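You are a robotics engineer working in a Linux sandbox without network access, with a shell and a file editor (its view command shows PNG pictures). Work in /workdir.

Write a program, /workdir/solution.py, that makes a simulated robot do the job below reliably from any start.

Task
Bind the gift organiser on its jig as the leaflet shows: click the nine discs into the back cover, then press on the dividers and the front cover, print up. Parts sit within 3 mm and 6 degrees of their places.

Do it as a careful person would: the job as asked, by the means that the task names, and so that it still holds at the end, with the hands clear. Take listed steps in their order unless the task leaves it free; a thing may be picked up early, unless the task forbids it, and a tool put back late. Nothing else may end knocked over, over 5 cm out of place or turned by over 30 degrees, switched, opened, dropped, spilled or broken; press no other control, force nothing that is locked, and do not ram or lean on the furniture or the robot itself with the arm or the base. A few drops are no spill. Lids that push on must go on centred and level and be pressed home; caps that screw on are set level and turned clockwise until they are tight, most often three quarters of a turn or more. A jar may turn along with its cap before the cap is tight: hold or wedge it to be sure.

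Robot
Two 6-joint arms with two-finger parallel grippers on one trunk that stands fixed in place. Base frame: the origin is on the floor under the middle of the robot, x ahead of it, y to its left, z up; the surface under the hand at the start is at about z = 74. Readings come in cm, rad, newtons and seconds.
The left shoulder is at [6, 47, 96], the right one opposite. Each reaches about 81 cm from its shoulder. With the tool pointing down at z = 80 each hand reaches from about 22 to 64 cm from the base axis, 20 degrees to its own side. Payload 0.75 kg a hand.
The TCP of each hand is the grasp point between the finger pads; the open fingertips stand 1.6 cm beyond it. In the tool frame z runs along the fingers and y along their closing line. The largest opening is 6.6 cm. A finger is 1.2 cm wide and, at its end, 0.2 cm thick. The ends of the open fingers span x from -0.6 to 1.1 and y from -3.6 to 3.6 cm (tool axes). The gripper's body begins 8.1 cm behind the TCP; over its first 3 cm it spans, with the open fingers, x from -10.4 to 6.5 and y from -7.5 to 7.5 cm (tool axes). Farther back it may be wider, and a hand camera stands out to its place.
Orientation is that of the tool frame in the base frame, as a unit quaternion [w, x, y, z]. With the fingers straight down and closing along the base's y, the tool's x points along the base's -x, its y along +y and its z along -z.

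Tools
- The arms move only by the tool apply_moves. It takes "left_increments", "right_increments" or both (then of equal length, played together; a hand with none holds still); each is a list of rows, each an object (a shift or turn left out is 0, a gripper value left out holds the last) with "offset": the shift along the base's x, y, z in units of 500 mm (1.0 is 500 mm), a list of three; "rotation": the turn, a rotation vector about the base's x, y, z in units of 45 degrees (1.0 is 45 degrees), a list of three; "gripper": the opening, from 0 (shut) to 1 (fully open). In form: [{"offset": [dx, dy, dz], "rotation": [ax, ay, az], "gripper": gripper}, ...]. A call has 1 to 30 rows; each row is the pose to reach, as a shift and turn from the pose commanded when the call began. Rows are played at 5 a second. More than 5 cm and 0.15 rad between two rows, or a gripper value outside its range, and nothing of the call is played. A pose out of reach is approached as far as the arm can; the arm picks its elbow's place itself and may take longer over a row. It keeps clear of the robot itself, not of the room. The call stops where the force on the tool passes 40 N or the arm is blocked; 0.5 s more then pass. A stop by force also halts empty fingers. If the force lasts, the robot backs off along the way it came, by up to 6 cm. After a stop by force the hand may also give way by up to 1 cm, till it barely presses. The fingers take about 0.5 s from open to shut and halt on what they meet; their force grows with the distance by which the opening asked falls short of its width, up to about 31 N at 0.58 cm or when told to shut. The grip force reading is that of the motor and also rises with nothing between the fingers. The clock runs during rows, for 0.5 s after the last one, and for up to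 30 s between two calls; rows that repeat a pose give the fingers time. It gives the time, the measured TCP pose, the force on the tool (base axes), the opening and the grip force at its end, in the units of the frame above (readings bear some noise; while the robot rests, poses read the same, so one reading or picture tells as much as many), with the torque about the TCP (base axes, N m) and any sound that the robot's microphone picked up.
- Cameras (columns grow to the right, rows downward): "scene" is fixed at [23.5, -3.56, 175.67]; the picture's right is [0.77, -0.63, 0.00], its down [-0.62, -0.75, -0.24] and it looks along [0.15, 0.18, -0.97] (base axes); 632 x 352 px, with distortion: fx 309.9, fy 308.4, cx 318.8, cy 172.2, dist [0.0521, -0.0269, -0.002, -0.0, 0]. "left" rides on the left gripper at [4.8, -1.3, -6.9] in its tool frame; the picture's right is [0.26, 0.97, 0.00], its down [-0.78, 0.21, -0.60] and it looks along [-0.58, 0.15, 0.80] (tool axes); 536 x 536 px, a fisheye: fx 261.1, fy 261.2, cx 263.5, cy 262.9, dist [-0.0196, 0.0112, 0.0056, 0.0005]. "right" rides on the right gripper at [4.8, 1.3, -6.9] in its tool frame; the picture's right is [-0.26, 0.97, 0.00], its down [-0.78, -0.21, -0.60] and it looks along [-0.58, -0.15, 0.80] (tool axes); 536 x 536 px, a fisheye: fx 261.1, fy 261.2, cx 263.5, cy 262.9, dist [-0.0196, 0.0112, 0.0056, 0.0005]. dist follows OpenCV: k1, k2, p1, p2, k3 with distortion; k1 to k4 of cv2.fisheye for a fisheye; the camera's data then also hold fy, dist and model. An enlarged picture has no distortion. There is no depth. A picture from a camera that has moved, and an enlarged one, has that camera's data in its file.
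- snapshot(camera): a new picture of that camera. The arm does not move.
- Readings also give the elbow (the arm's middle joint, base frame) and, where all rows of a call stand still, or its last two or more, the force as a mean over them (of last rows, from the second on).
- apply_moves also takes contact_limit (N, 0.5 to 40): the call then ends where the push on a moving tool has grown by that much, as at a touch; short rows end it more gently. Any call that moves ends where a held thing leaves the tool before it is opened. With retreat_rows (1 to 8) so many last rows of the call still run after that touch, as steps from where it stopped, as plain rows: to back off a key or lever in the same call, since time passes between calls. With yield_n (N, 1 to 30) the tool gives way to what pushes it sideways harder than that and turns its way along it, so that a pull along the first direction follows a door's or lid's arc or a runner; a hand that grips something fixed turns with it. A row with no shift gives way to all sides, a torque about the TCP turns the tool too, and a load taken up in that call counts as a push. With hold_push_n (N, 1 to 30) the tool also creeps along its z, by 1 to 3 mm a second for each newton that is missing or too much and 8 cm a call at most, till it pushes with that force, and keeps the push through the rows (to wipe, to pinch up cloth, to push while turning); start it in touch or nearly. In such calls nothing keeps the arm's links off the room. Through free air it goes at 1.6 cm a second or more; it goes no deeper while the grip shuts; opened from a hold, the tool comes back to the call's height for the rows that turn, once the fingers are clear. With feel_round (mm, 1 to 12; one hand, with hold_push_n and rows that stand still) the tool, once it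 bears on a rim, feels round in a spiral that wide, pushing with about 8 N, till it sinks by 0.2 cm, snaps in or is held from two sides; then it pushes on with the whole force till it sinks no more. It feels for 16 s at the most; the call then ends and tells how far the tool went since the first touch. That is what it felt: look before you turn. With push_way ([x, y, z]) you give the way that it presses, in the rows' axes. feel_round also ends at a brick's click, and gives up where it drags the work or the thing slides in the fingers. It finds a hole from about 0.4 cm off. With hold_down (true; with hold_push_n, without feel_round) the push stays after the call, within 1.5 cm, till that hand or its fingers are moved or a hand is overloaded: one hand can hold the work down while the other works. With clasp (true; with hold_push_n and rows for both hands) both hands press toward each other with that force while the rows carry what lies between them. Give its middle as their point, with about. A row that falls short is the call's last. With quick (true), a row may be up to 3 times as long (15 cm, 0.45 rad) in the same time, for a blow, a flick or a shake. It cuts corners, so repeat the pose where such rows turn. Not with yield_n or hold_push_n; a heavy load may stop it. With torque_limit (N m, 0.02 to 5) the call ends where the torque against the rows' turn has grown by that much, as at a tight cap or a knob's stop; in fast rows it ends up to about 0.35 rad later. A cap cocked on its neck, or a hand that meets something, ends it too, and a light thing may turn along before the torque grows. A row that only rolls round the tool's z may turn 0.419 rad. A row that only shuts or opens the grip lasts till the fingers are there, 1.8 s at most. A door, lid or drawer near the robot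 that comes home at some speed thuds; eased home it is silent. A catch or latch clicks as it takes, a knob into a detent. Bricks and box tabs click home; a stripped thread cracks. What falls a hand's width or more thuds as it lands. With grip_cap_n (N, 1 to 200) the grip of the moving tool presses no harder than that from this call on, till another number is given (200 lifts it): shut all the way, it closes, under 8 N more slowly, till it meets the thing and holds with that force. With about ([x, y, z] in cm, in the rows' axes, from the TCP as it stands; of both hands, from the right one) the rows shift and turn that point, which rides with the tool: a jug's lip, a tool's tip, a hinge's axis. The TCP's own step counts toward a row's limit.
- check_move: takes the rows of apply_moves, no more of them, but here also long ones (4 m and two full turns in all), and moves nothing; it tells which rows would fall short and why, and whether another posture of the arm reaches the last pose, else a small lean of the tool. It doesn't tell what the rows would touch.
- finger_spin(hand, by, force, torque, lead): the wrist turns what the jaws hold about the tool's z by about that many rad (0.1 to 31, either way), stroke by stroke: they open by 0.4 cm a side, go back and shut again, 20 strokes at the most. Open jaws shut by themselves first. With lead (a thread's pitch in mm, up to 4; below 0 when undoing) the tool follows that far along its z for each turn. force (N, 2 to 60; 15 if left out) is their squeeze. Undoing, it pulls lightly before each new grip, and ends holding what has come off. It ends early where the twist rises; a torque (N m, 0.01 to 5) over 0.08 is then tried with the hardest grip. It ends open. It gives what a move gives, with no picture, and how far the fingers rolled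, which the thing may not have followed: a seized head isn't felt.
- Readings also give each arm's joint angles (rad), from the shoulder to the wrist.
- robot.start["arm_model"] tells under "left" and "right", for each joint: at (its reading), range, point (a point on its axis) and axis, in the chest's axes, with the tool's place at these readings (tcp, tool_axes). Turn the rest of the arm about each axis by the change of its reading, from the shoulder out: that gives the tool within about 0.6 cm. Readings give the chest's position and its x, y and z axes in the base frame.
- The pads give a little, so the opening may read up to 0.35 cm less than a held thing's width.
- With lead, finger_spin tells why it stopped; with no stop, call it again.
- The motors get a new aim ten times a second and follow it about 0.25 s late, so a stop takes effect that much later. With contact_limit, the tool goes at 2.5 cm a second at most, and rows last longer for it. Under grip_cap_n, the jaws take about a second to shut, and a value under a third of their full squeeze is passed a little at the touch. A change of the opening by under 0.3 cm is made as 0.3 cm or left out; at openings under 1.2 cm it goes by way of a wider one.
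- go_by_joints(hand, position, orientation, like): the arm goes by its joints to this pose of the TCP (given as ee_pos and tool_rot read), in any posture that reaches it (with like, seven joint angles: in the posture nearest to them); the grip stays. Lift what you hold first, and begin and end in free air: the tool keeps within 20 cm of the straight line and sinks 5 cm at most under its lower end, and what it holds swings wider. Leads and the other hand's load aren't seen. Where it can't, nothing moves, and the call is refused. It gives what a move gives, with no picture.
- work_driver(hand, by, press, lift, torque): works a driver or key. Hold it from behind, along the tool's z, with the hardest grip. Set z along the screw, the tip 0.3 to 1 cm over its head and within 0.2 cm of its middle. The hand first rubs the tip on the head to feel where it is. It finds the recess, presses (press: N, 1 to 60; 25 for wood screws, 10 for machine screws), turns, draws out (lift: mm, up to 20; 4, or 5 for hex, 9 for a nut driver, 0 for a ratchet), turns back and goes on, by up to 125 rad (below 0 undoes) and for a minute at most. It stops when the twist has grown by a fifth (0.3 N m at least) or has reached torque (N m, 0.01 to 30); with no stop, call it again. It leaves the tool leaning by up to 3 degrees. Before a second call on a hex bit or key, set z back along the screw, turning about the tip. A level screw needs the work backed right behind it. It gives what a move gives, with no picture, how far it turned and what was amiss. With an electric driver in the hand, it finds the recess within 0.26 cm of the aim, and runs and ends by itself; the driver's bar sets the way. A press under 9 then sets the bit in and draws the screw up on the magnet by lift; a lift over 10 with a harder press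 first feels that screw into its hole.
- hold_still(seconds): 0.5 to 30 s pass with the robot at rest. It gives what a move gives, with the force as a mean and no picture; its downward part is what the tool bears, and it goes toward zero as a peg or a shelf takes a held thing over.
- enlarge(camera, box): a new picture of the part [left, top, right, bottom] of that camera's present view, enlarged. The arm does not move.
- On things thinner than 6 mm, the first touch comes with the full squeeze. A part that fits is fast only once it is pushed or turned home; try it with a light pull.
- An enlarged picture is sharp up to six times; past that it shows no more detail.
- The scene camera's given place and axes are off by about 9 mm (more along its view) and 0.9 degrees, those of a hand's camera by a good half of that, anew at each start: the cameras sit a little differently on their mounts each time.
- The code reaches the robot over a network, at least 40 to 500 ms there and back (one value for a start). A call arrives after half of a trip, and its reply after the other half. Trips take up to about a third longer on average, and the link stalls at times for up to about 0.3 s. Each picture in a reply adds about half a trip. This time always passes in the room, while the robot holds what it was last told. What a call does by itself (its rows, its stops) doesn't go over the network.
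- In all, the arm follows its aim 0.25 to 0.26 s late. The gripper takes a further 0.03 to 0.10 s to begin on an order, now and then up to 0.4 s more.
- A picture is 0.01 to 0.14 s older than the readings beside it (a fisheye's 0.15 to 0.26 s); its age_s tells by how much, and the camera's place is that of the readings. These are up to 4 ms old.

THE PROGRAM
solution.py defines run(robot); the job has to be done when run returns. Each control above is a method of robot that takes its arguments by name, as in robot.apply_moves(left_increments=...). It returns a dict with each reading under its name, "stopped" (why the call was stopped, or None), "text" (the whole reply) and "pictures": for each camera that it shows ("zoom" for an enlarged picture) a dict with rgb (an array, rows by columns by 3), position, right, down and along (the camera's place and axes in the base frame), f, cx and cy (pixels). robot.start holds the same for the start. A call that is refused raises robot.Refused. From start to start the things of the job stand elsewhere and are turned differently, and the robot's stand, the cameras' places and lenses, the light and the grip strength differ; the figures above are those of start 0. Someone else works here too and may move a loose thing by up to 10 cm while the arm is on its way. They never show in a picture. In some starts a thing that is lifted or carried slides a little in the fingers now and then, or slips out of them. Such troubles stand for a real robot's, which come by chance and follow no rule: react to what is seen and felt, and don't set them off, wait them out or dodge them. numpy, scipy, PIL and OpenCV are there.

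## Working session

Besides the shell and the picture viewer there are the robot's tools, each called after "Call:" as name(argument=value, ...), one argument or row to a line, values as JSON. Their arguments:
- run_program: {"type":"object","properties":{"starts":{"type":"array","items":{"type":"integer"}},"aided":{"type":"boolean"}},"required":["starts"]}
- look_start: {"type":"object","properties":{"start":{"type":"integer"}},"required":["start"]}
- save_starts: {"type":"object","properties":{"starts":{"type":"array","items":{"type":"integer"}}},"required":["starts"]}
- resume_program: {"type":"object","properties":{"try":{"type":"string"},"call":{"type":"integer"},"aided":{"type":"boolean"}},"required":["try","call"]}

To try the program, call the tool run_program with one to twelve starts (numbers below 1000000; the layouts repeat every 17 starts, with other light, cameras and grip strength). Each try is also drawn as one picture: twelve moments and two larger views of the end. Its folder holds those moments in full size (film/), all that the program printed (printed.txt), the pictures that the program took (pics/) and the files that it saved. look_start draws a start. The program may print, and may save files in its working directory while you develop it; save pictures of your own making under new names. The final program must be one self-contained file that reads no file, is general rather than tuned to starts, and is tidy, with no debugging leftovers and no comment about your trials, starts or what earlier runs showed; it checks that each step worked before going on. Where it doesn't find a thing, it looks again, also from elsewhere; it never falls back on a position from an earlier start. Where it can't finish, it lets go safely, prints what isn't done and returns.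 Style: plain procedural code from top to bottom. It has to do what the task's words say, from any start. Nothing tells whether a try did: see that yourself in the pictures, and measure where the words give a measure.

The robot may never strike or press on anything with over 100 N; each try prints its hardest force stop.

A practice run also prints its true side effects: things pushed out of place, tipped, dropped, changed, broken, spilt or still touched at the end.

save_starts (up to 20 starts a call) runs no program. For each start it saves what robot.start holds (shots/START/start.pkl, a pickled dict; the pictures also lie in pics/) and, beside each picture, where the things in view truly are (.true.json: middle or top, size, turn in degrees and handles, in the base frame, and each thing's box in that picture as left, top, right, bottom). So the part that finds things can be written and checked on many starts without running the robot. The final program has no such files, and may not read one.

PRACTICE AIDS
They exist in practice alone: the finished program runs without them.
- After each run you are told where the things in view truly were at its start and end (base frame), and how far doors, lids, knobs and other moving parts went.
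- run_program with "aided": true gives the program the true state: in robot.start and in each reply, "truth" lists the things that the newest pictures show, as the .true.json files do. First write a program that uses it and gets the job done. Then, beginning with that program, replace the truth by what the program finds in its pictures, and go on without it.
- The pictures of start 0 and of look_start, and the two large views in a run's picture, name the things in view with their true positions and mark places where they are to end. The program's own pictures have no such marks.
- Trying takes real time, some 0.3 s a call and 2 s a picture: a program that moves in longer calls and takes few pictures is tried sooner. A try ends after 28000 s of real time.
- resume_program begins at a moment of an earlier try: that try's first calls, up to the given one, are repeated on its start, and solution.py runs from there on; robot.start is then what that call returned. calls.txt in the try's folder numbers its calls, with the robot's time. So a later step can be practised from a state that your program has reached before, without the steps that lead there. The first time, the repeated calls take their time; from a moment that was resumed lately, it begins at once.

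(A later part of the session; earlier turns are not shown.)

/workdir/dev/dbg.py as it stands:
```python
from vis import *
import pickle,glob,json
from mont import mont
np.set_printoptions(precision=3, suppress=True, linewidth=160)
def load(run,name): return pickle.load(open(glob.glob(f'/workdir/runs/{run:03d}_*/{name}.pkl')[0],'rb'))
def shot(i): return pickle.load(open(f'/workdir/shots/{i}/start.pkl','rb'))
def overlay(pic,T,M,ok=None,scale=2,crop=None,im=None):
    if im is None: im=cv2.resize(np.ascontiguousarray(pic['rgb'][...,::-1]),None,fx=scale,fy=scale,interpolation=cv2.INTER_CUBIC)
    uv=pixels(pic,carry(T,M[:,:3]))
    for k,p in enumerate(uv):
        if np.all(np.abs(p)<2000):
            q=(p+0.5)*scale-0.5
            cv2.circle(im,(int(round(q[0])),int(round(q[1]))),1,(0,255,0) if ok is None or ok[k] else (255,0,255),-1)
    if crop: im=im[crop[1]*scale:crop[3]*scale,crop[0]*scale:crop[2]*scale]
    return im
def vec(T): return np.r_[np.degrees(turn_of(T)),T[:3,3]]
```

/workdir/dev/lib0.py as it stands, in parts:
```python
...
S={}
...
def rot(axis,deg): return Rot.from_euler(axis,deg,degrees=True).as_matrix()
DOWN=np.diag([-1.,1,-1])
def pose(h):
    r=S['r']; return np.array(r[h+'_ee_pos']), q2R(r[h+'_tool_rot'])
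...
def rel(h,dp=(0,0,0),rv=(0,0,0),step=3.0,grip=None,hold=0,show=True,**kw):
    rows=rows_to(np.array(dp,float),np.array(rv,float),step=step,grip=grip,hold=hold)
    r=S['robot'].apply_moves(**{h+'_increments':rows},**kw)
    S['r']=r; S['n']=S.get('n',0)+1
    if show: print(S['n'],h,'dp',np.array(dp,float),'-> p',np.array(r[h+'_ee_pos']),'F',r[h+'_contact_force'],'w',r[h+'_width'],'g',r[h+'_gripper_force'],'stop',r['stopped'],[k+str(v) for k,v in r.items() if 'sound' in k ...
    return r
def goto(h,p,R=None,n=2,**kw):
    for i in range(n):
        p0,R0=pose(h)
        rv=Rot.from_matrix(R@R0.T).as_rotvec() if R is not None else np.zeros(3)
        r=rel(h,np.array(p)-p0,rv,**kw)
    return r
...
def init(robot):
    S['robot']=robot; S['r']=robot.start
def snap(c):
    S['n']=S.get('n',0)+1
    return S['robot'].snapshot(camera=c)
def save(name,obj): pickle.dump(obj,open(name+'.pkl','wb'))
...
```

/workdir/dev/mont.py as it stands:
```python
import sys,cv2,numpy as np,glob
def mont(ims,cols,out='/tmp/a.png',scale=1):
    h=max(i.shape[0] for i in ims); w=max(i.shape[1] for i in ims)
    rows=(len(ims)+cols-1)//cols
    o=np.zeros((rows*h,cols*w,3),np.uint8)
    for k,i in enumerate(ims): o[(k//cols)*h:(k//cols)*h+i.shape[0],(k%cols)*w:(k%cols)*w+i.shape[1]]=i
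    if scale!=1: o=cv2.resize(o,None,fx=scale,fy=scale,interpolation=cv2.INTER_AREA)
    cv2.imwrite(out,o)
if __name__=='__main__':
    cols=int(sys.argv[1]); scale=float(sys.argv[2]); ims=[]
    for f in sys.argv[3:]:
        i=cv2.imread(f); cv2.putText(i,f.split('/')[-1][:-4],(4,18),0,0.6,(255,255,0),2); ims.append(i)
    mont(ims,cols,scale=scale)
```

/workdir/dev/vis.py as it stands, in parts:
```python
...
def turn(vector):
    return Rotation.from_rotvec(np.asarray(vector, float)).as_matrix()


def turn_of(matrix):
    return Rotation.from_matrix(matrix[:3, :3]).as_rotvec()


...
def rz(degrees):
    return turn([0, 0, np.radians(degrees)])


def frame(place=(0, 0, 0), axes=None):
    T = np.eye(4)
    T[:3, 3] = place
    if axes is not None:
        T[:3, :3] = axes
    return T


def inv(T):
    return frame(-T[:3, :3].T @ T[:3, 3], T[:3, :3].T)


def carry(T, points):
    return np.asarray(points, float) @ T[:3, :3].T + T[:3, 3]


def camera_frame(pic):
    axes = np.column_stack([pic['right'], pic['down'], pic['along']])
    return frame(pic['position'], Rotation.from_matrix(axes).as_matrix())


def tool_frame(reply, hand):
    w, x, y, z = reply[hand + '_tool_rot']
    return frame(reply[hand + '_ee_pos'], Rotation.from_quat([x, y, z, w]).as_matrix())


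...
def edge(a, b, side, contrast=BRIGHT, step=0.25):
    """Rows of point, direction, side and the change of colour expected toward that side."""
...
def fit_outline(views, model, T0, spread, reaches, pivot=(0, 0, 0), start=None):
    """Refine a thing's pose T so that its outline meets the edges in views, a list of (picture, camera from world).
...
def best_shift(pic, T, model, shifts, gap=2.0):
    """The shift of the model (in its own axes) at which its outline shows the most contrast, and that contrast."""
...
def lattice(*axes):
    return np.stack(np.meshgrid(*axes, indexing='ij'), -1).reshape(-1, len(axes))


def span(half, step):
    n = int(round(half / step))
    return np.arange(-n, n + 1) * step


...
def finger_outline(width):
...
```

View /tmp/a.png

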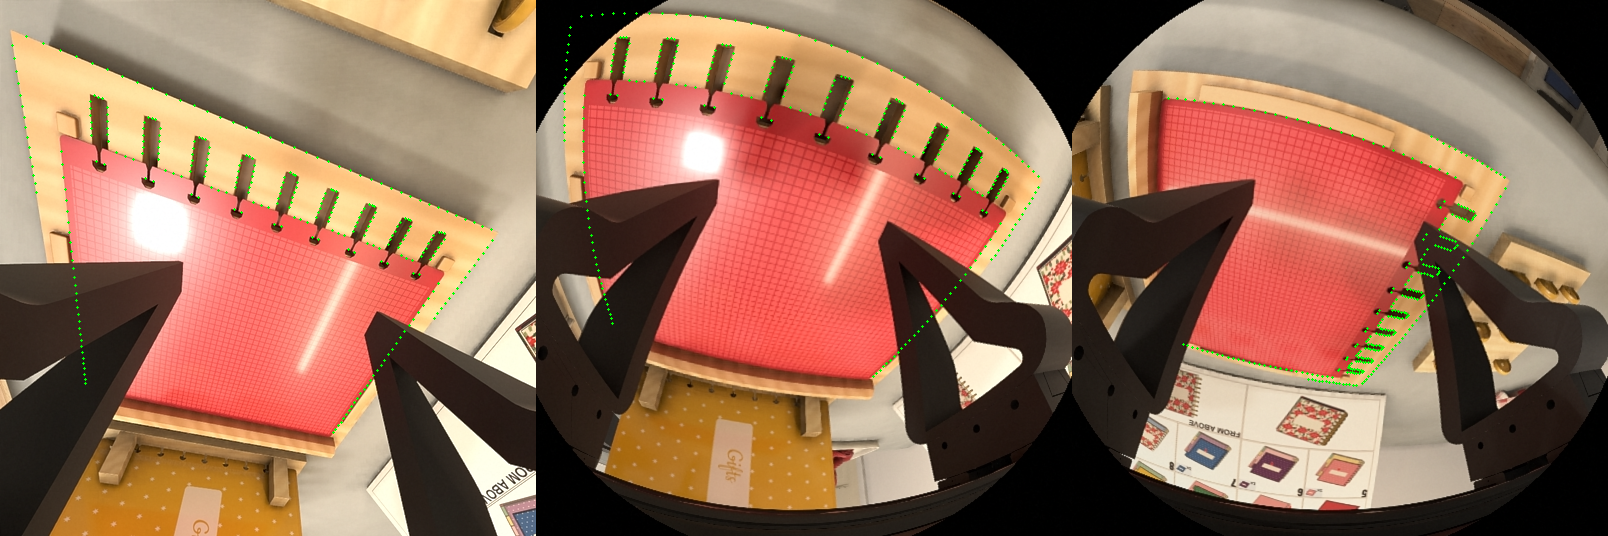

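```bash
cd /workdir/dev; cat >> vis.py <<'E'


def fit_fingers(pic, nominal, width):
    """Where the tool truly is in the camera's axes, from the outline of its open fingers."""
    model = finger_outline(width)
    shift, _ = best_shift(pic, nominal, model, lattice(span(1.5, 0.15), span(1.35, 0.15), span(1.5, 0.3)), gap=3)
    T, on = fit_outline([(pic, np.eye(4))], model, nominal, [0.15, 0.15, 0.15, 0.6, 0.6, 0.6], [6, 4, 3, 2],
                        pivot=inv(nominal)[:3, 3], start=nominal @ frame(shift))
    return T, on.mean()


# ---------------------------------------------------------------- the jig
# Its frame: the origin in the middle pocket, on the wood; x along the spine, y away from the cover, z up.

PITCH = 2.54
RED = (1, 0, 0)
GREEN = (0, 1, 0)
WOOD = (0.8, 0, -0.3)
SPINE = -0.45


def jig_outline():
    parts = [edge((-13.4, 2.74, 0), (13.4, 2.74, 0), (0, -1, 0), WOOD, 0.6)]
    for k in range(-4, 5):
        x = k * PITCH
        parts.append(edge((x - 0.25, 1.6, 0), (x + 0.25, 1.6, 0), (0, 1, 0), RED, 0.17))
        for s in (-1, 1):
            parts.append(edge((x + s * 0.395, -0.2, 0), (x + s * 0.395, 1.45, 0), (s, 0, 0), RED, 0.27))
            parts.append(edge((x + s * 0.14, -1.19, 0.12), (x + s * 0.3, -1.19, 0.12), (0, 1, 0), RED))
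        if k < 4:
            parts.append(edge((x + 0.6, SPINE, 0.12), (x + 1.94, SPINE, 0.12), (0, 1, 0), GREEN, 0.45))
    for s in (-1, 1):
        parts.append(edge((s * 13.69, 2.4, 0), (s * 13.69, -4, 0), (-s, 0, 0), WOOD, 0.45))
        parts.append(edge((s * 12.09, -1, 0.1), (s * 12.09, -19, 0.1), (s, 0, 0), GREEN, 0.6))
    return np.vstack(parts)
E
cat > e1.py <<'E'
def run(robot):
    init(robot)
    L=[]
    def rec(h,tag):
        r=snap(h); L.append((h,tag,r['pictures'][h],{k:v for k,v in S['r'].items() if k!='pictures'},{k:v for k,v in r.items() if k!='pictures'}))
    rec('left','start')
    r=goto('right',[32,-38,108],DOWN,n=1,show=False)
    R=rot('z',-90)@DOWN
    goto('left',[39.4,17,92],R,show=False,n=1)
    for p,Q in [((39.4,17,88),R),((30,17.5,82),R),((39.4,17.5,82),R),((49,17.5,82),R),((49,17.5,81),R),((39.4,17.5,81),R),((30,17.5,81),R),((30,17.5,90),R),((39.4,17,88),rot('x',20)@R),((39.4,17,88),rot('y',20)@R),((39.4,17,88),rot('y',-20)@R),((39.4,17,88),rot('z',35)@R),((39.4,17,88),rot('z',-35)@R),((39.4,8,88),rot('x',15)@R),((39.4,17.5,84),R)]:
        goto('left',p,Q,show=False,hold=2); rec('left','grid')
    for d in [(0,0,-1)]*3+[(.1,0,0)]*5+[(-.1,0,0)]*8+[(0,.1,0)]*3+[(0,0,.5)]*3:
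        rel('left',d,hold=2); rec('left','micro')
    save('log',L)
E
cat lib0.py e1.py > ../solution.py
```

```text
(no output)
```

Call:
run_program(
  starts=[8,9],
)

```text
start 8: the program ran to its end; ended at 110 s after 92 calls; force stops 0; side effects: none; picture: runs/006_start8/film.png
truly, at the start (base frame, cm): gold binding disc middle [31.9, 38.4, 76.3], turned -85.0 degrees; gold binding disc middle [32.3, 33.2, 76.3], turned -85.0 degrees; gold binding disc middle [32.7, 28.0, 76.3], turned -85.0 degrees; gold binding disc middle [38.8, 39.0, 76.3], turned -85.0 degrees; gold binding disc middle [39.3, 33.8, 76.3], turned -85.0 degrees; gold binding disc middle [39.7, 28.6, 76.3], turned -85.0 degrees; gold binding disc middle [45.8, 39.5, 76.3], turned -85.0 degrees; gold binding disc middle [46.2, 34.4, 76.3], turned -85.0 degrees; gold binding disc middle [46.7, 29.2, 76.3], turned -85.0 degrees; green budget divider middle [39.4, -19.9, 84.7], turned 90.0 degrees; yellow gifts divider middle [39.4, -10.9, 84.7], turned 90.0 degrees; pink cards divider middle [39.4, -22.9, 84.7], turned 90.0 degrees; purple party divider middle [39.4, -13.9, 84.7], turned 90.0 degrees; blue menu divider middle [39.4, -16.9, 84.7], turned 90.0 degrees; floral front cover middle [39.4, -26.0, 84.7], turned -90.0 degrees; red check back cover middle [39.4, 7.8, 76.7], turned -90.0 degrees
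truly, at the end (base frame, cm): gold binding disc middle [31.9, 38.4, 76.3], turned -85.0 degrees; gold binding disc middle [32.3, 33.2, 76.3], turned -85.0 degrees; gold binding disc middle [32.7, 28.0, 76.3], turned -85.0 degrees; gold binding disc middle [39.7, 28.6, 76.3], turned -85.0 degrees; gold binding disc middle [45.8, 39.5, 76.3], turned -85.0 degrees; gold binding disc middle [46.7, 29.2, 76.3], turned -85.0 degrees; green budget divider middle [39.4, -19.9, 84.7], turned 90.0 degrees; yellow gifts divider middle [39.4, -10.9, 84.7], turned 90.0 degrees; pink cards divider middle [39.4, -22.9, 84.7], turned 90.0 degrees; purple party divider middle [39.4, -13.9, 84.7], turned 90.0 degrees; blue menu divider middle [39.4, -16.9, 84.7], turned 90.0 degrees; floral front cover middle [39.4, -26.0, 84.7], turned -90.0 degrees; red check back cover middle [39.4, 7.8, 76.7], turned -90.0 degrees; binding jig middle [39.4, 8.0, 76.2], turned -90.0 degrees; disc holder middle [39.3, 33.8, 74.8], turned -85.0 degrees; leaflet middle [71.1, 7.7, 87.3], turned -85.0 degrees
49 left dp [ 0.  0. -1.] -> p [39.56 17.37 83.76] F [6.2, -6.1, 0.9] w 6.61 g 0.0 stop None []
51 left dp [ 0.  0. -1.] -> p [39.75 17.17 83.68] F [2.3, -2.1, 4.8] w 6.61 g 0.1 stop None []
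53 left dp [ 0.  0. -1.] -> p [39.78 17.18 82.71] F [1.7, -2.4, 4.2] w 6.61 g 0.0 stop None []
55 left dp [0.1 0.  0. ] -> p [39.73 17.22 82.58] F [-1.6, 2.1, 3.5] w 6.61 g 0.0 stop None []
57 left dp [0.1 0.  0. ] -> p [39.74 17.25 82.51] F [-5.5, 3.3, 2.9] w 6.61 g 0.1 stop None []
59 left dp [0.1 0.  0. ] -> p [39.8  17.35 82.38] F [-7.5, 5.1, 2.0] w 6.61 g 0.1 stop None []
61 left dp [0.1 0.  0. ] -> p [39.81 17.37 82.25] F [-10.0, 7.7, 2.1] w 6.61 g 0.0 stop None []
63 left dp [0.1 0.  0. ] -> p [39.88 17.38 82.26] F [-9.8, 6.8, 1.1] w 6.61 g 0.1 stop None []
65 left dp [-0.1  0.   0. ] -> p [39.91 17.37 82.27] F [-4.8, 3.6, 2.2] w 6.61 g 0.0 stop None []
67 left dp [-0.1  0.   0. ] -> p [39.92 17.36 82.26] F [-5.1, 4.8, 0.9] w 6.61 g 0.1 stop None []
69 left dp [-0.1  0.   0. ] -> p [39.92 17.36 82.25] F [0.9, 0.5, 3.1] w 6.61 g 0.0 stop None []
71 left dp [-0.1  0.   0. ] -> p [39.84 17.33 82.22] F [4.6, -3.4, 2.4] w 6.61 g 0.1 stop None []
73 left dp [-0.1  0.   0. ] -> p [39.69 17.36 82.1 ] F [6.1, -2.7, 2.6] w 6.61 g 0.0 stop None []
75 left dp [-0.1  0.   0. ] -> p [39.57 17.41 81.96] F [6.0, -5.2, 1.4] w 6.61 g 0.0 stop None []
77 left dp [-0.1  0.   0. ] -> p [39.48 17.42 81.9 ] F [5.2, -3.9, 0.3] w 6.61 g 0.1 stop None []
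79 left dp [-0.1  0.   0. ] -> p [39.32 17.38 81.83] F [6.3, -4.6, 1.2] w 6.61 g 0.0 stop None []
81 left dp [0.  0.1 0. ] -> p [39.23 17.47 81.73] F [7.3, -5.6, 0.5] w 6.61 g 0.1 stop None []
83 left dp [0.  0.1 0. ] -> p [39.2  17.49 81.72] F [6.0, -6.0, -0.8] w 6.61 g 0.1 stop None []
85 left dp [0.  0.1 0. ] -> p [39.15 17.62 81.62] F [7.6, -6.1, -1.0] w 6.61 g 0.1 stop None []
87 left dp [0.  0.  0.5] -> p [39.09 17.7  81.62] F [2.9, -2.4, -4.2] w 6.61 g 0.0 stop None []
89 left dp [0.  0.  0.5] -> p [38.9  17.87 81.7 ] F [2.0, -1.3, -6.5] w 6.61 g 0.1 stop None []
91 left dp [0.  0.  0.5] -> p [38.9  17.87 82.31] F [2.8, -2.6, -6.2] w 6.61 g 0.1 stop None []

start 9: the program ran to its end; ended at 85 s after 92 calls; force stops 0; side effects: none; picture: runs/006_start9/film.png
truly, at the start (base frame, cm): gold binding disc middle [30.6, 36.5, 76.3], turned -77.0 degrees; gold binding disc middle [31.7, 31.5, 76.3], turned -77.0 degrees; gold binding disc middle [32.9, 26.4, 76.3], turned -77.0 degrees; gold binding disc middle [37.5, 38.1, 76.3], turned -77.0 degrees; gold binding disc middle [38.6, 33.0, 76.3], turned -77.0 degrees; gold binding disc middle [39.7, 27.9, 76.3], turned -77.0 degrees; gold binding disc middle [44.3, 39.6, 76.3], turned -77.0 degrees; gold binding disc middle [45.4, 34.5, 76.3], turned -77.0 degrees; gold binding disc middle [46.5, 29.4, 76.3], turned -77.0 degrees; green budget divider middle [38.5, -19.8, 84.7], turned 92.0 degrees; yellow gifts divider middle [38.2, -10.8, 84.7], turned 92.0 degrees; pink cards divider middle [38.7, -22.8, 84.7], turned 92.0 degrees; purple party divider middle [38.3, -13.8, 84.7], turned 92.0 degrees; blue menu divider middle [38.4, -16.8, 84.7], turned 92.0 degrees; floral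 front cover middle [38.8, -25.9, 84.7], turned -88.0 degrees; red check back cover middle [39.4, 7.8, 76.7], turned -90.0 degrees
truly, at the end (base frame, cm): gold binding disc middle [30.6, 36.5, 76.3], turned -77.0 degrees; gold binding disc middle [31.7, 31.5, 76.3], turned -77.0 degrees; gold binding disc middle [32.9, 26.4, 76.3], turned -77.0 degrees; gold binding disc middle [39.7, 27.9, 76.3], turned -77.0 degrees; gold binding disc middle [46.5, 29.4, 76.3], turned -77.0 degrees; green budget divider middle [38.5, -19.8, 84.7], turned 92.0 degrees; yellow gifts divider middle [38.2, -10.8, 84.7], turned 92.0 degrees; pink cards divider middle [38.7, -22.8, 84.7], turned 92.0 degrees; purple party divider middle [38.3, -13.8, 84.7], turned 92.0 degrees; blue menu divider middle [38.4, -16.8, 84.7], turned 92.0 degrees; floral front cover middle [38.8, -25.9, 84.7], turned -88.0 degrees; red check back cover middle [39.4, 7.8, 76.7], turned -90.0 degrees; binding jig middle [39.4, 8.0, 76.2], turned -90.0 degrees; disc holder middle [38.6, 33.0, 74.8], turned -77.0 degrees; leaflet middle [72.9, 7.1, 87.3], turned -85.0 degrees; sheet sorter middle [38.5, -18.4, 77.1], turned -88.0 degrees
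49 left dp [ 0.  0. -1.] -> p [39.5  17.46 83.61] F [6.0, -6.0, -1.0] w 6.61 g 0.1 stop None []
51 left dp [ 0.  0. -1.] -> p [39.67 17.32 83.42] F [2.5, -4.2, 3.2] w 6.61 g 0.1 stop None []
53 left dp [ 0.  0. -1.] -> p [39.75 17.25 82.72] F [0.9, -1.2, 5.4] w 6.61 g 0.0 stop None []
55 left dp [0.1 0.  0. ] -> p [39.74 17.28 82.69] F [-2.3, 0.3, 4.1] w 6.61 g 0.1 stop None []
57 left dp [0.1 0.  0. ] -> p [39.75 17.34 82.58] F [-3.2, 1.8, 3.8] w 6.61 g 0.1 stop None []
59 left dp [0.1 0.  0. ] -> p [39.74 17.37 82.45] F [-8.1, 5.9, 1.7] w 6.61 g 0.1 stop None []
61 left dp [0.1 0.  0. ] -> p [39.81 17.43 82.36] F [-9.3, 7.1, 3.5] w 6.61 g 0.1 stop None []
63 left dp [0.1 0.  0. ] -> p [39.99 17.43 82.4 ] F [-9.7, 6.8, 0.4] w 6.61 g 0.0 stop None []
65 left dp [-0.1  0.   0. ] -> p [40.01 17.42 82.41] F [-6.5, 5.1, 1.2] w 6.61 g 0.0 stop None []
67 left dp [-0.1  0.   0. ] -> p [40.01 17.42 82.4 ] F [-2.0, 1.4, 2.0] w 6.61 g 0.0 stop None []
69 left dp [-0.1  0.   0. ] -> p [39.99 17.43 82.37] F [3.3, -1.7, 2.0] w 6.61 g 0.1 stop None []
71 left dp [-0.1  0.   0. ] -> p [39.84 17.51 82.24] F [5.0, -2.9, 2.1] w 6.61 g 0.1 stop None []
73 left dp [-0.1  0.   0. ] -> p [39.82 17.52 82.22] F [3.9, -3.1, 2.2] w 6.61 g 0.0 stop None []
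75 left dp [-0.1  0.   0. ] -> p [39.65 17.54 82.12] F [5.3, -4.1, 2.6] w 6.61 g 0.0 stop None []
77 left dp [-0.1  0.   0. ] -> p [39.52 17.58 82.02] F [6.3, -4.2, 0.1] w 6.61 g 0.0 stop None []
79 left dp [-0.1  0.   0. ] -> p [39.42 17.56 81.98] F [6.7, -3.7, 1.0] w 6.61 g 0.1 stop None []
81 left dp [0.  0.1 0. ] -> p [39.31 17.65 81.84] F [5.1, -5.2, 0.4] w 6.61 g 0.0 stop None []
83 left dp [0.  0.1 0. ] -> p [39.29 17.66 81.83] F [5.6, -4.3, -0.7] w 6.61 g 0.0 stop None []
85 left dp [0.  0.1 0. ] -> p [39.28 17.7  81.79] F [5.4, -5.8, -0.2] w 6.61 g 0.0 stop None []
87 left dp [0.  0.  0.5] -> p [39.2  17.79 81.78] F [4.8, -5.2, -4.3] w 6.61 g 0.0 stop None []
89 left dp [0.  0.  0.5] -> p [39.   17.96 81.81] F [4.7, -4.9, -6.9] w 6.61 g 0.0 stop None []
91 left dp [0.  0.  0.5] -> p [38.93 18.05 82.2 ] F [0.9, -1.3, -6.9] w 6.61 g 0.1 stop None []
```

```bash
cd /workdir/dev; cat > an1.py <<'E'
from dbg import *
import sys
J0=frame([39.4,17.75,76.57]); M=jig_outline()
for run in map(int,sys.argv[1:]):
    L=load(run,'log'); out=[]
    h,tag,pic,r,r2=L[0]
    if run==int(sys.argv[1]): print(r2.keys())
    nom=inv(camera_frame(pic))@tool_frame(r,h); Tct,q=fit_fingers(pic,nom,6.6); print('mount',vec(inv(nom)@Tct),q)
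    E=np.eye(4)
    for h,tag,pic,r,r2 in L[1:]:
        Tr=camera_frame(pic)@nom
        C=Tct@inv(Tr); best=None
        for a in span(6,2):
            T=J0@frame(axes=rz(a)); s,sc=best_shift(pic,C@T,M,lattice(span(1.6,.2),span(1.6,.2),span(1,.5)),gap=2)
            if best is None or sc>best[0]: best=(sc,T@frame(s))
        T,ok=fit_outline([(pic,C)],M,J0,[4,4,4,2,2,2],[6,4,3,2,2],start=best[1])
        Tt=J0@inv(T)@Tr
        out.append((tag,Tr,Tt,r))
        print(tag,'%.2f'%ok.mean(),'read',Tr[:3,3].round(2),'true-read',(Tt[:3,3]-Tr[:3,3]).round(2),np.degrees(turn_of(Tt@inv(Tr))).round(1),'F',r['left_contact_force'])
    pickle.dump(out,open(f'/tmp/kin{run}.pkl','wb'))
E
python3 an1.py 6 7
```

```text
dict_keys(['stopped', 'text', 'taken'])
mount [-0.007 -0.003  0.008 -0.156 -0.381  0.597] 1.0
grid 0.87 read [39.43 16.83 87.94] true-read [0.11 0.36 0.09] [ 0.1  1.3 -1.9] F [1.7, -1.9, 4.3]
grid 0.93 read [29.94 17.26 81.94] true-read [0.08 0.38 0.07] [ 0.7  1.4 -1.9] F [1.7, -4.8, -6.5]
grid 0.83 read [39.49 17.43 82.06] true-read [0.04 0.33 0.04] [ 0.2  1.4 -1.9] F [-9.3, 8.7, 1.5]
grid 0.75 read [49.02 17.37 81.89] true-read [0.05 0.32 0.08] [ 0.1  1.3 -1.7] F [-9.4, 6.8, 2.8]
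grid 0.70 read [49.1  17.43 80.98] true-read [0.04 0.38 0.07] [-0.7  1.4 -1.9] F [1.8, -1.6, 4.8]
grid 0.81 read [39.48 17.37 80.91] true-read [0.05 0.34 0.04] [ 0.2  1.4 -1.9] F [8.9, -8.0, -7.3]
grid 0.94 read [30.03 17.24 81.55] true-read [0.09 0.33 0.07] [ 1.2  1.4 -1.9] F [4.6, -4.7, -0.7]
grid 0.92 read [30.1  17.34 90.06] true-read [0.11 0.37 0.02] [ 0.5  1.3 -1.9] F [2.9, -4.3, -5.1]
grid 0.78 read [39.48 16.84 88.08] true-read [0.11 0.44 0.11] [ 0.3  2.  -1.5] F [-6.8, 6.5, 1.4]
grid 0.90 read [39.43 16.89 88.05] true-read [0.06 0.01 0.14] [ 0.9  1.4 -2. ] F [-7.1, 5.1, 1.4]
grid 0.89 read [39.43 16.92 87.97] true-read [ 0.23  0.29 -0.05] [ 2.   1.2 -1.5] F [8.8, -9.8, -2.3]
grid 0.87 read [39.46 17.   88.02] true-read [0.02 0.01 0.04] [ 1.6  1.3 -1.9] F [-9.8, 8.2, -0.4]
grid 0.85 read [39.45 16.78 87.84] true-read [0.08 0.04 0.01] [ 2.   1.3 -1.9] F [4.4, -4.6, 2.5]
grid 0.88 read [39.35  7.86 87.92] true-read [ 0.13  0.18 -0.05] [ 1.6  1.9 -1.7] F [-2.0, 2.3, 1.4]
grid 0.85 read [39.44 17.39 83.96] true-read [0.07 0.34 0.  ] [ 0.1  1.4 -1.9] F [9.5, -10.2, -3.8]
micro 0.85 read [39.53 17.34 83.63] true-read [0.06 0.34 0.03] [ 0.2  1.3 -1.9] F [6.0, -6.0, -1.0]
micro 0.85 read [39.67 17.2  83.41] true-read [0.08 0.36 0.04] [ 0.2  1.3 -1.9] F [2.5, -4.2, 3.2]
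micro 0.85 read [39.77 17.16 82.73] true-read [0.06 0.33 0.02] [ 0.2  1.3 -1.9] F [0.9, -1.2, 5.4]
micro 0.85 read [39.76 17.18 82.7 ] true-read [0.06 0.34 0.02] [ 0.2  1.3 -1.9] F [-2.3, 0.3, 4.1]
micro 0.85 read [39.78 17.25 82.6 ] true-read [0.05 0.34 0.  ] [ 0.2  1.3 -1.9] F [-3.2, 1.8, 3.8]
micro 0.85 read [39.76 17.28 82.46] true-read [0.07 0.35 0.02] [ 0.2  1.3 -1.9] F [-8.1, 5.9, 1.7]
micro 0.85 read [39.85 17.32 82.41] true-read [0.04 0.35 0.01] [ 0.2  1.3 -1.9] F [-9.3, 7.1, 3.5]
micro 0.85 read [40.03 17.32 82.43] true-read [0.05 0.34 0.01] [ 0.3  1.3 -1.9] F [-9.7, 6.8, 0.4]
micro 0.85 read [40.04 17.31 82.43] true-read [0.05 0.35 0.01] [ 0.3  1.3 -1.9] F [-6.5, 5.1, 1.2]
micro 0.85 read [40.04 17.31 82.42] true-read [0.05 0.34 0.01] [ 0.3  1.3 -1.9] F [-2.0, 1.4, 2.0]
micro 0.85 read [40.02 17.31 82.4 ] true-read [0.05 0.35 0.02] [ 0.2  1.3 -1.9] F [3.3, -1.7, 2.0]
micro 0.84 read [39.84 17.42 82.28] true-read [ 0.07  0.35 -0.  ] [ 0.2  1.3 -1.9] F [5.0, -2.9, 2.1]
micro 0.84 read [39.82 17.42 82.26] true-read [ 0.07  0.35 -0.  ] [ 0.2  1.3 -1.9] F [3.9, -3.1, 2.2]
micro 0.85 read [39.7  17.44 82.13] true-read [0.03 0.35 0.02] [ 0.2  1.3 -1.9] F [5.3, -4.1, 2.6]
micro 0.82 read [39.55 17.49 82.02] true-read [0.05 0.34 0.02] [ 0.2  1.3 -1.9] F [6.3, -4.2, 0.1]
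micro 0.83 read [39.44 17.44 81.97] true-read [0.08 0.35 0.04] [ 0.2  1.3 -1.9] F [6.7, -3.7, 1.0]
micro 0.83 read [39.34 17.53 81.83] true-read [0.05 0.35 0.03] [ 0.2  1.3 -1.9] F [5.1, -5.2, 0.4]
micro 0.83 read [39.33 17.55 81.82] true-read [0.04 0.35 0.03] [ 0.2  1.3 -1.9] F [5.6, -4.3, -0.7]
micro 0.82 read [39.31 17.59 81.78] true-read [0.05 0.35 0.03] [ 0.2  1.3 -1.9] F [5.4, -5.8, -0.2]
micro 0.82 read [39.2  17.69 81.79] true-read [0.08 0.35 0.02] [ 0.2  1.3 -1.9] F [4.8, -5.2, -4.3]
micro 0.82 read [39.03 17.84 81.83] true-read [0.07 0.35 0.02] [ 0.2  1.4 -1.9] F [4.7, -4.9, -6.9]
micro 0.81 read [38.94 17.93 82.2 ] true-read [0.07 0.35 0.02] [ 0.2  1.4 -1.9] F [0.9, -1.3, -6.9]Traceback (most recent call last):
  File "/workdir/dev/an1.py", line 5, in <module>
    L=load(run,'log'); out=[]
  File "/workdir/dev/dbg.py", line 5, in load
    def load(run,name): return pickle.load(open(glob.glob(f'/workdir/runs/{run:03d}_*/{name}.pkl')[0],'rb'))
                                                ~~~~~~~~~~~~~~~~~~~~~~~~~~~~~~~~~~~~~~~~~~~~~~~~~~^^^
IndexError: list index out of range
```

```bash
cd /workdir/dev
sed -i "s#def load(run,name): .*#def load(run,name,start='*'): return pickle.load(open(sorted(glob.glob(f'/workdir/runs/{run:03d}_start{start}/{name}.pkl'))[0],'rb'))#" dbg.py
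cat > e1.py <<'E'
def run(robot):
    init(robot)
    L=[]; rng=np.random.default_rng(1)
    cmd={h:list(pose(h)) for h in ('left','right')}
    def mv(h,p,R=None,**kw):
        p0,R0=cmd[h]; R=R0 if R is None else R
        r=rel(h,np.array(p)-p0,Rot.from_matrix(R@R0.T).as_rotvec(),show=False,**kw)
        cmd[h]=[np.array(p,float),R]; L.append((h,np.array(p,float),R,{k:v for k,v in r.items() if k!='pictures'},kw))
    mv('right',[32,-38,108],DOWN)
    R=rot('z',-90)@DOWN
    mv('left',[39.4,17,92],R)
    for i in range(14):
        mv('left',np.array([39.4,17,88])+rng.uniform(-4,4,3),Rot.from_rotvec(rng.uniform(-.1,.1,3)).as_matrix()@R,hold=0)
        for k in range(3): mv('left',cmd['left'][0],hold=1)
    mv('left',[39.4,10,84],R,grip=0,hold=3)
    mv('left',[39.4,10,76],R,step=0.5,contact_limit=6)
    mv('left',cmd['left'][0],hold=2)
    mv('left',cmd['left'][0]+[0,0,4],hold=2)
    mv('left',cmd['left'][0]+[0,0,-6],step=0.5,hold=2,contact_limit=25)
    mv('left',cmd['left'][0],hold=2)
    mv('left',cmd['left'][0]+[0,0,4],hold=2)
    save('log',(L,robot.start['arm_model']))
E
cat lib0.py e1.py > ../solution.py
```

```text
(no output)
```

Call:
run_program(
  starts=[8],
)

```text
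start 8: the program ran to its end; ended at 93 s after 65 calls; force stops 0; side effects: none; picture: runs/007_start8/film.png
truly, at the start (base frame, cm): gold binding disc middle [31.9, 38.4, 76.3], turned -85.0 degrees; gold binding disc middle [32.3, 33.2, 76.3], turned -85.0 degrees; gold binding disc middle [32.7, 28.0, 76.3], turned -85.0 degrees; gold binding disc middle [38.8, 39.0, 76.3], turned -85.0 degrees; gold binding disc middle [39.3, 33.8, 76.3], turned -85.0 degrees; gold binding disc middle [39.7, 28.6, 76.3], turned -85.0 degrees; gold binding disc middle [45.8, 39.5, 76.3], turned -85.0 degrees; gold binding disc middle [46.2, 34.4, 76.3], turned -85.0 degrees; gold binding disc middle [46.7, 29.2, 76.3], turned -85.0 degrees; green budget divider middle [39.4, -19.9, 84.7], turned 90.0 degrees; yellow gifts divider middle [39.4, -10.9, 84.7], turned 90.0 degrees; pink cards divider middle [39.4, -22.9, 84.7], turned 90.0 degrees; purple party divider middle [39.4, -13.9, 84.7], turned 90.0 degrees; blue menu divider middle [39.4, -16.9, 84.7], turned 90.0 degrees; floral front cover middle [39.4, -26.0, 84.7], turned -90.0 degrees; red check back cover middle [39.4, 7.8, 76.7], turned -90.0 degrees
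truly, at the end (base frame, cm): gold binding disc middle [31.9, 38.4, 76.3], turned -85.0 degrees; gold binding disc middle [32.3, 33.2, 76.3], turned -85.0 degrees; gold binding disc middle [32.7, 28.0, 76.3], turned -85.0 degrees; gold binding disc middle [38.8, 39.0, 76.3], turned -85.0 degrees; gold binding disc middle [39.3, 33.8, 76.3], turned -85.0 degrees; gold binding disc middle [39.7, 28.6, 76.3], turned -85.0 degrees; gold binding disc middle [45.8, 39.5, 76.3], turned -85.0 degrees; gold binding disc middle [46.2, 34.4, 76.3], turned -85.0 degrees; gold binding disc middle [46.7, 29.2, 76.3], turned -85.0 degrees; green budget divider middle [39.4, -19.9, 84.7], turned 90.0 degrees; yellow gifts divider middle [39.4, -10.9, 84.7], turned 90.0 degrees; pink cards divider middle [39.4, -22.9, 84.7], turned 90.0 degrees; purple party divider middle [39.4, -13.9, 84.7], turned 90.0 degrees; blue menu divider middle [39.4, -16.9, 84.7], turned 90.0 degrees; floral front cover middle [39.4, -26.0, 84.7], turned -90.0 degrees; red check back cover middle [39.4, 7.8, 76.7], turned -90.0 degrees
```

```bash
cd /workdir/dev; cat > kin.py <<'E'
from dbg import *
JJ=[0,1,3,4,5,6]
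def fk(m,q):
    T=frame((0,0,96)); pts=[];axs=[]
    for j in JJ:
        p=np.array(m['point'][j]);a=np.array(m['axis'][j]);a=a/np.linalg.norm(a)
        pts.append(carry(T,p));axs.append(T[:3,:3]@a)
        T=T@frame(p)@frame(axes=turn(a*(q[j]-m['at'][j])))@frame(-p)
    T=T@frame(m['tcp'],Rotation.from_matrix(np.array(m['tool_axes']).T).as_matrix())
    axs=np.array(axs);J=np.vstack([np.cross(axs,T[:3,3]-np.array(pts)).T,axs.T])
    return T,J
E
python3 -c "
from kin import *
L,am=load(7,'log')
E=[];TA=[]
for k,(h,p,R,r,kw) in enumerate(L):
    if h!='left': continue
    T,J=fk(am[h],r[h+'_joint angles']); Tm=tool_frame(r,h)
    e=np.linalg.solve(J,np.r_[p-Tm[:3,3],turn_of(frame(axes=R)@inv(Tm))])
    tau=J.T@np.r_[np.array(r[h+'_contact_force'])/100,r[h+'_moment']]
    if k<22 or k>57: print(k,r['clock'],'lag mrad',(e*1000).round(1),'tau',tau.round(2),'fk',(T[:3,3]-Tm[:3,3]).round(2), (Tm[:3,3],r[h+'_contact_force'],r['stopped']) if k>57 else '')
    if k<58: E.append(e);TA.append(tau)
E=np.array(E);TA=np.array(TA)
for j in range(6):
    a=np.polyfit(E[:,j],TA[:,j],1); print(j,a,np.std(np.polyval(a,E[:,j])-TA[:,j]),np.sort(E[1::4,j]*1000).round(1))
print(L[-6][3]['text'])
" | cut -c1-230 | grep -v '^right\|^chest'
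```

```text
1 6.7 lag mrad [ 10.5   7.5 -15.8 -15.7  -8.8   4.3] tau [-0.42  0.68  3.97 -0.23  2.84  0.01] fk [0.01 0.   0.02] 
2 8.2 lag mrad [  5.3   7.6  10.4 -23.4 -19.5  18.7] tau [ 0.32 -1.55 -1.37  0.13 -0.06  0.03] fk [-0.04 -0.01 -0.  ] 
3 9.4 lag mrad [  6.3   7.4   5.3 -23.2 -14.2  19.3] tau [ 0.28 -1.69 -1.76  0.09 -0.26  0.02] fk [-0.03  0.03 -0.02] 
4 10.6 lag mrad [  6.5   7.3   3.9 -23.2 -12.7  19.3] tau [-0.05 -1.53 -1.38 -0.04 -0.08  0.04] fk [-0.02  0.01  0.02] 
5 11.9 lag mrad [  6.8   6.4   4.2 -23.  -14.1  19.6] tau [ 0.55 -1.82 -1.16  0.23  0.14  0.04] fk [ 0.01 -0.03  0.05] 
6 13.3 lag mrad [  1.6   4.6  -9.1 -14.3 -11.2   8.8] tau [ 0.16 -0.38  1.08 -0.06  1.15 -0.02] fk [-0.02 -0.03  0.02] 
7 14.6 lag mrad [  2.    5.3 -10.3 -15.2  -6.7   8.4] tau [ 0.22  0.45  2.74 -0.12  1.7   0.03] fk [-0.05 -0.    0.02] 
8 15.8 lag mrad [  2.3   5.   -9.2 -15.1  -7.6   8.5] tau [ 0.41  0.43  2.93 -0.09  1.91 -0.  ] fk [-0.04 -0.02  0.03] 
9 17.0 lag mrad [  2.4   4.8  -8.8 -15.1  -7.8   8.6] tau [ 0.18  0.27  2.15 -0.07  1.39  0.  ] fk [-0.05 -0.02  0.03] 
10 18.2 lag mrad [ 12.  -25.6   9.3 -28.4 -15.3  28.1] tau [-0.72  0.15 -3.83 -0.25 -2.42 -0.  ] fk [-0.02 -0.01  0.02] 
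11 19.5 lag mrad [  8.  -21.8   2.9 -21.2 -12.2  23. ] tau [-0.48 -0.04 -3.63 -0.15 -2.13  0.05] fk [ 0.01  0.04 -0.05] 
12 20.7 lag mrad [  6.9 -21.5   2.4 -18.8 -11.9  20.5] tau [-0.52  0.69 -2.67 -0.15 -1.89  0.01] fk [0.04 0.02 0.03] 
13 21.9 lag mrad [  6.9 -20.7   1.9 -18.8 -12.2  20.6] tau [-0.32  0.73 -2.67 -0.13 -1.9  -0.01] fk [-0.01 -0.05  0.01] 
14 23.2 lag mrad [ 11.2   1.8 -20.7 -11.    7.4  20.5] tau [-0.01  1.11  3.49 -0.19  1.76 -0.06] fk [-0.03 -0.02  0.03] 
15 24.4 lag mrad [ 10.4   1.4 -15.7 -13.1   2.9  20.5] tau [-0.1   1.72  3.84 -0.22  1.75 -0.03] fk [-0.03  0.03 -0.01] 
16 25.7 lag mrad [  9.3   2.3 -16.2 -10.8   4.6  18.5] tau [ 0.02  1.03  2.82 -0.17  1.31 -0.06] fk [0.01 0.01 0.03] 
17 26.9 lag mrad [  9.9   2.9 -16.6 -13.    6.3  20. ] tau [ 0.02  0.98  2.73 -0.15  1.27 -0.03] fk [-0.    0.04  0.01] 
18 28.4 lag mrad [  3.6   1.4  -9.  -19.4 -11.6  13.1] tau [0.18 0.81 3.66 0.19 2.51 0.06] fk [-0.02  0.01 -0.04] 
19 29.6 lag mrad [  4.3   1.3  -8.6 -17.9  -5.7  13.1] tau [ 0.3  -0.47  1.28  0.23  1.32  0.08] fk [0.03 0.02 0.02] 
20 30.9 lag mrad [  4.6   0.8  -7.8 -17.9  -6.1  13.4] tau [ 0.22 -0.17  1.47  0.21  1.31  0.06] fk [ 0.04 -0.01  0.02] 
21 32.1 lag mrad [  4.9   0.2  -7.1 -17.9  -6.1  13.7] tau [0.51 0.23 1.83 0.29 1.41 0.04] fk [ 0.02 -0.01  0.03] 
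58 79.5 lag mrad [  8.1   6.1 -17.  -15.9  -0.7  12.2] tau [-0.3   1.23  4.43 -0.06  2.68  0.02] fk [-0.05 -0.   -0.  ] (array([39.15, 10.44, 83.85]), [-9.5, 11.3, 0.6], None)
59 83.2 lag mrad [  6.7  47.2   4.5 -16.1 -53.3  11.7] tau [ 0.4  -2.73 -2.75  0.1  -1.11 -0.02] fk [ 0.06 -0.01  0.05] (array([39.39, 10.09, 78.47]), [2.6, -4.0, 3.5], "stopped in row 14 (left hand): the force on the tool changed
60 84.6 lag mrad [  6.9  47.7   3.9 -16.1 -53.2  11.9] tau [-0.14 -0.92 -2.02  0.01 -1.11  0.03] fk [ 0.01  0.04 -0.01] (array([39.39, 10.1 , 78.48]), [4.1, -4.2, -0.1], None)
61 86.2 lag mrad [  8.4   9.9  17.7 -16.6 -61.2  12.7] tau [0.01 3.21 2.   0.   0.   0.03] fk [-0.07  0.03 -0.04] (array([39.17, 10.41, 80.99]), [-1.3, 1.3, -6.6], None)
62 89.9 lag mrad [  7.5  85.6   8.5 -15.1 -77.5   8.9] tau [ -0.53 -10.68  -4.15  -0.13   1.4    0.09] fk [-0.03  0.02 -0.06] (array([39.66,  9.88, 78.48]), [-1.7, 3.2, 24.1], None)
63 91.3 lag mrad [  7.5  86.4   6.7 -15.  -74.6   8.8] tau [ -0.19 -10.34  -3.85  -0.03   1.5    0.09] fk [-0.01 -0.01  0.04] (array([39.66,  9.88, 78.48]), [-2.5, 3.1, 23.6], None)
64 93.0 lag mrad [  7.5  13.7   6.  -14.9 -51.3   8.9] tau [ 0.5   3.64  2.13  0.17 -0.05 -0.01] fk [ 0.02 -0.04  0.05] (array([39.09, 10.49, 78.86]), [-1.9, 0.6, -7.5], None)
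0 [-47.858   0.375] 0.29820225500637865 [ 1.4  1.6  2.1  2.4  2.9  3.5  3.6  5.3  8.8 11.2 11.2 11.5 12.  16.2]
1 [6.238 0.363] 0.7091113081173328 [-34.2 -31.7 -27.8 -25.6 -22.7   1.4   1.8   1.9   3.7   4.6   6.4   7.6  12.4  13.7]
2 [-293.715   -1.548] 1.8439606357840972 [-27.3 -25.7 -20.7 -18.7 -10.9  -9.1  -9.   -9.   -2.6   3.    4.    6.9   9.3  10.4]
3 [-9.791 -0.165] 0.15402214743667855 [-28.4 -25.2 -23.4 -22.3 -19.4 -18.8 -17.4 -15.4 -14.3 -12.  -11.3 -11.2 -11.   -7. ]
4 [91.205  0.632] 1.9581030911861679 [-19.5 -15.3 -11.6 -11.2  -8.9  -8.2  -8.   -6.5  -2.8  -2.    7.4   9.9  10.1  13.7]
5 [-0.66  0.02] 0.03508238022290399 [ 1.   2.6  7.3  8.8  8.8  8.9 13.1 14.2 17.7 17.8 18.7 20.5 24.  28.1]
clock: 83.2
left_ee_pos: [39.39, 10.09, 78.47]
left_tool_rot: [-0.001, 0.706, 0.708, -0.007]
left_contact_force: [2.6, -4.0, 3.5]
left_moment: [-0.09, -0.15, -0.02]
left_width: 0.0
left_gripper_force: 25.6
left_joint angles: [0.829, 0.728, 0.0, 1.403, 0.016, 1.011, -0.747]
left_elbow: [22.5, 29.01, 114.4]
left joints allow a turn about the tool's z of: [2.269, -3.665]
stopped in row 14 (left hand): the force on the tool changed by as much as was asked; the commanded pose now lies on the row's line, as far along as the tool got
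```

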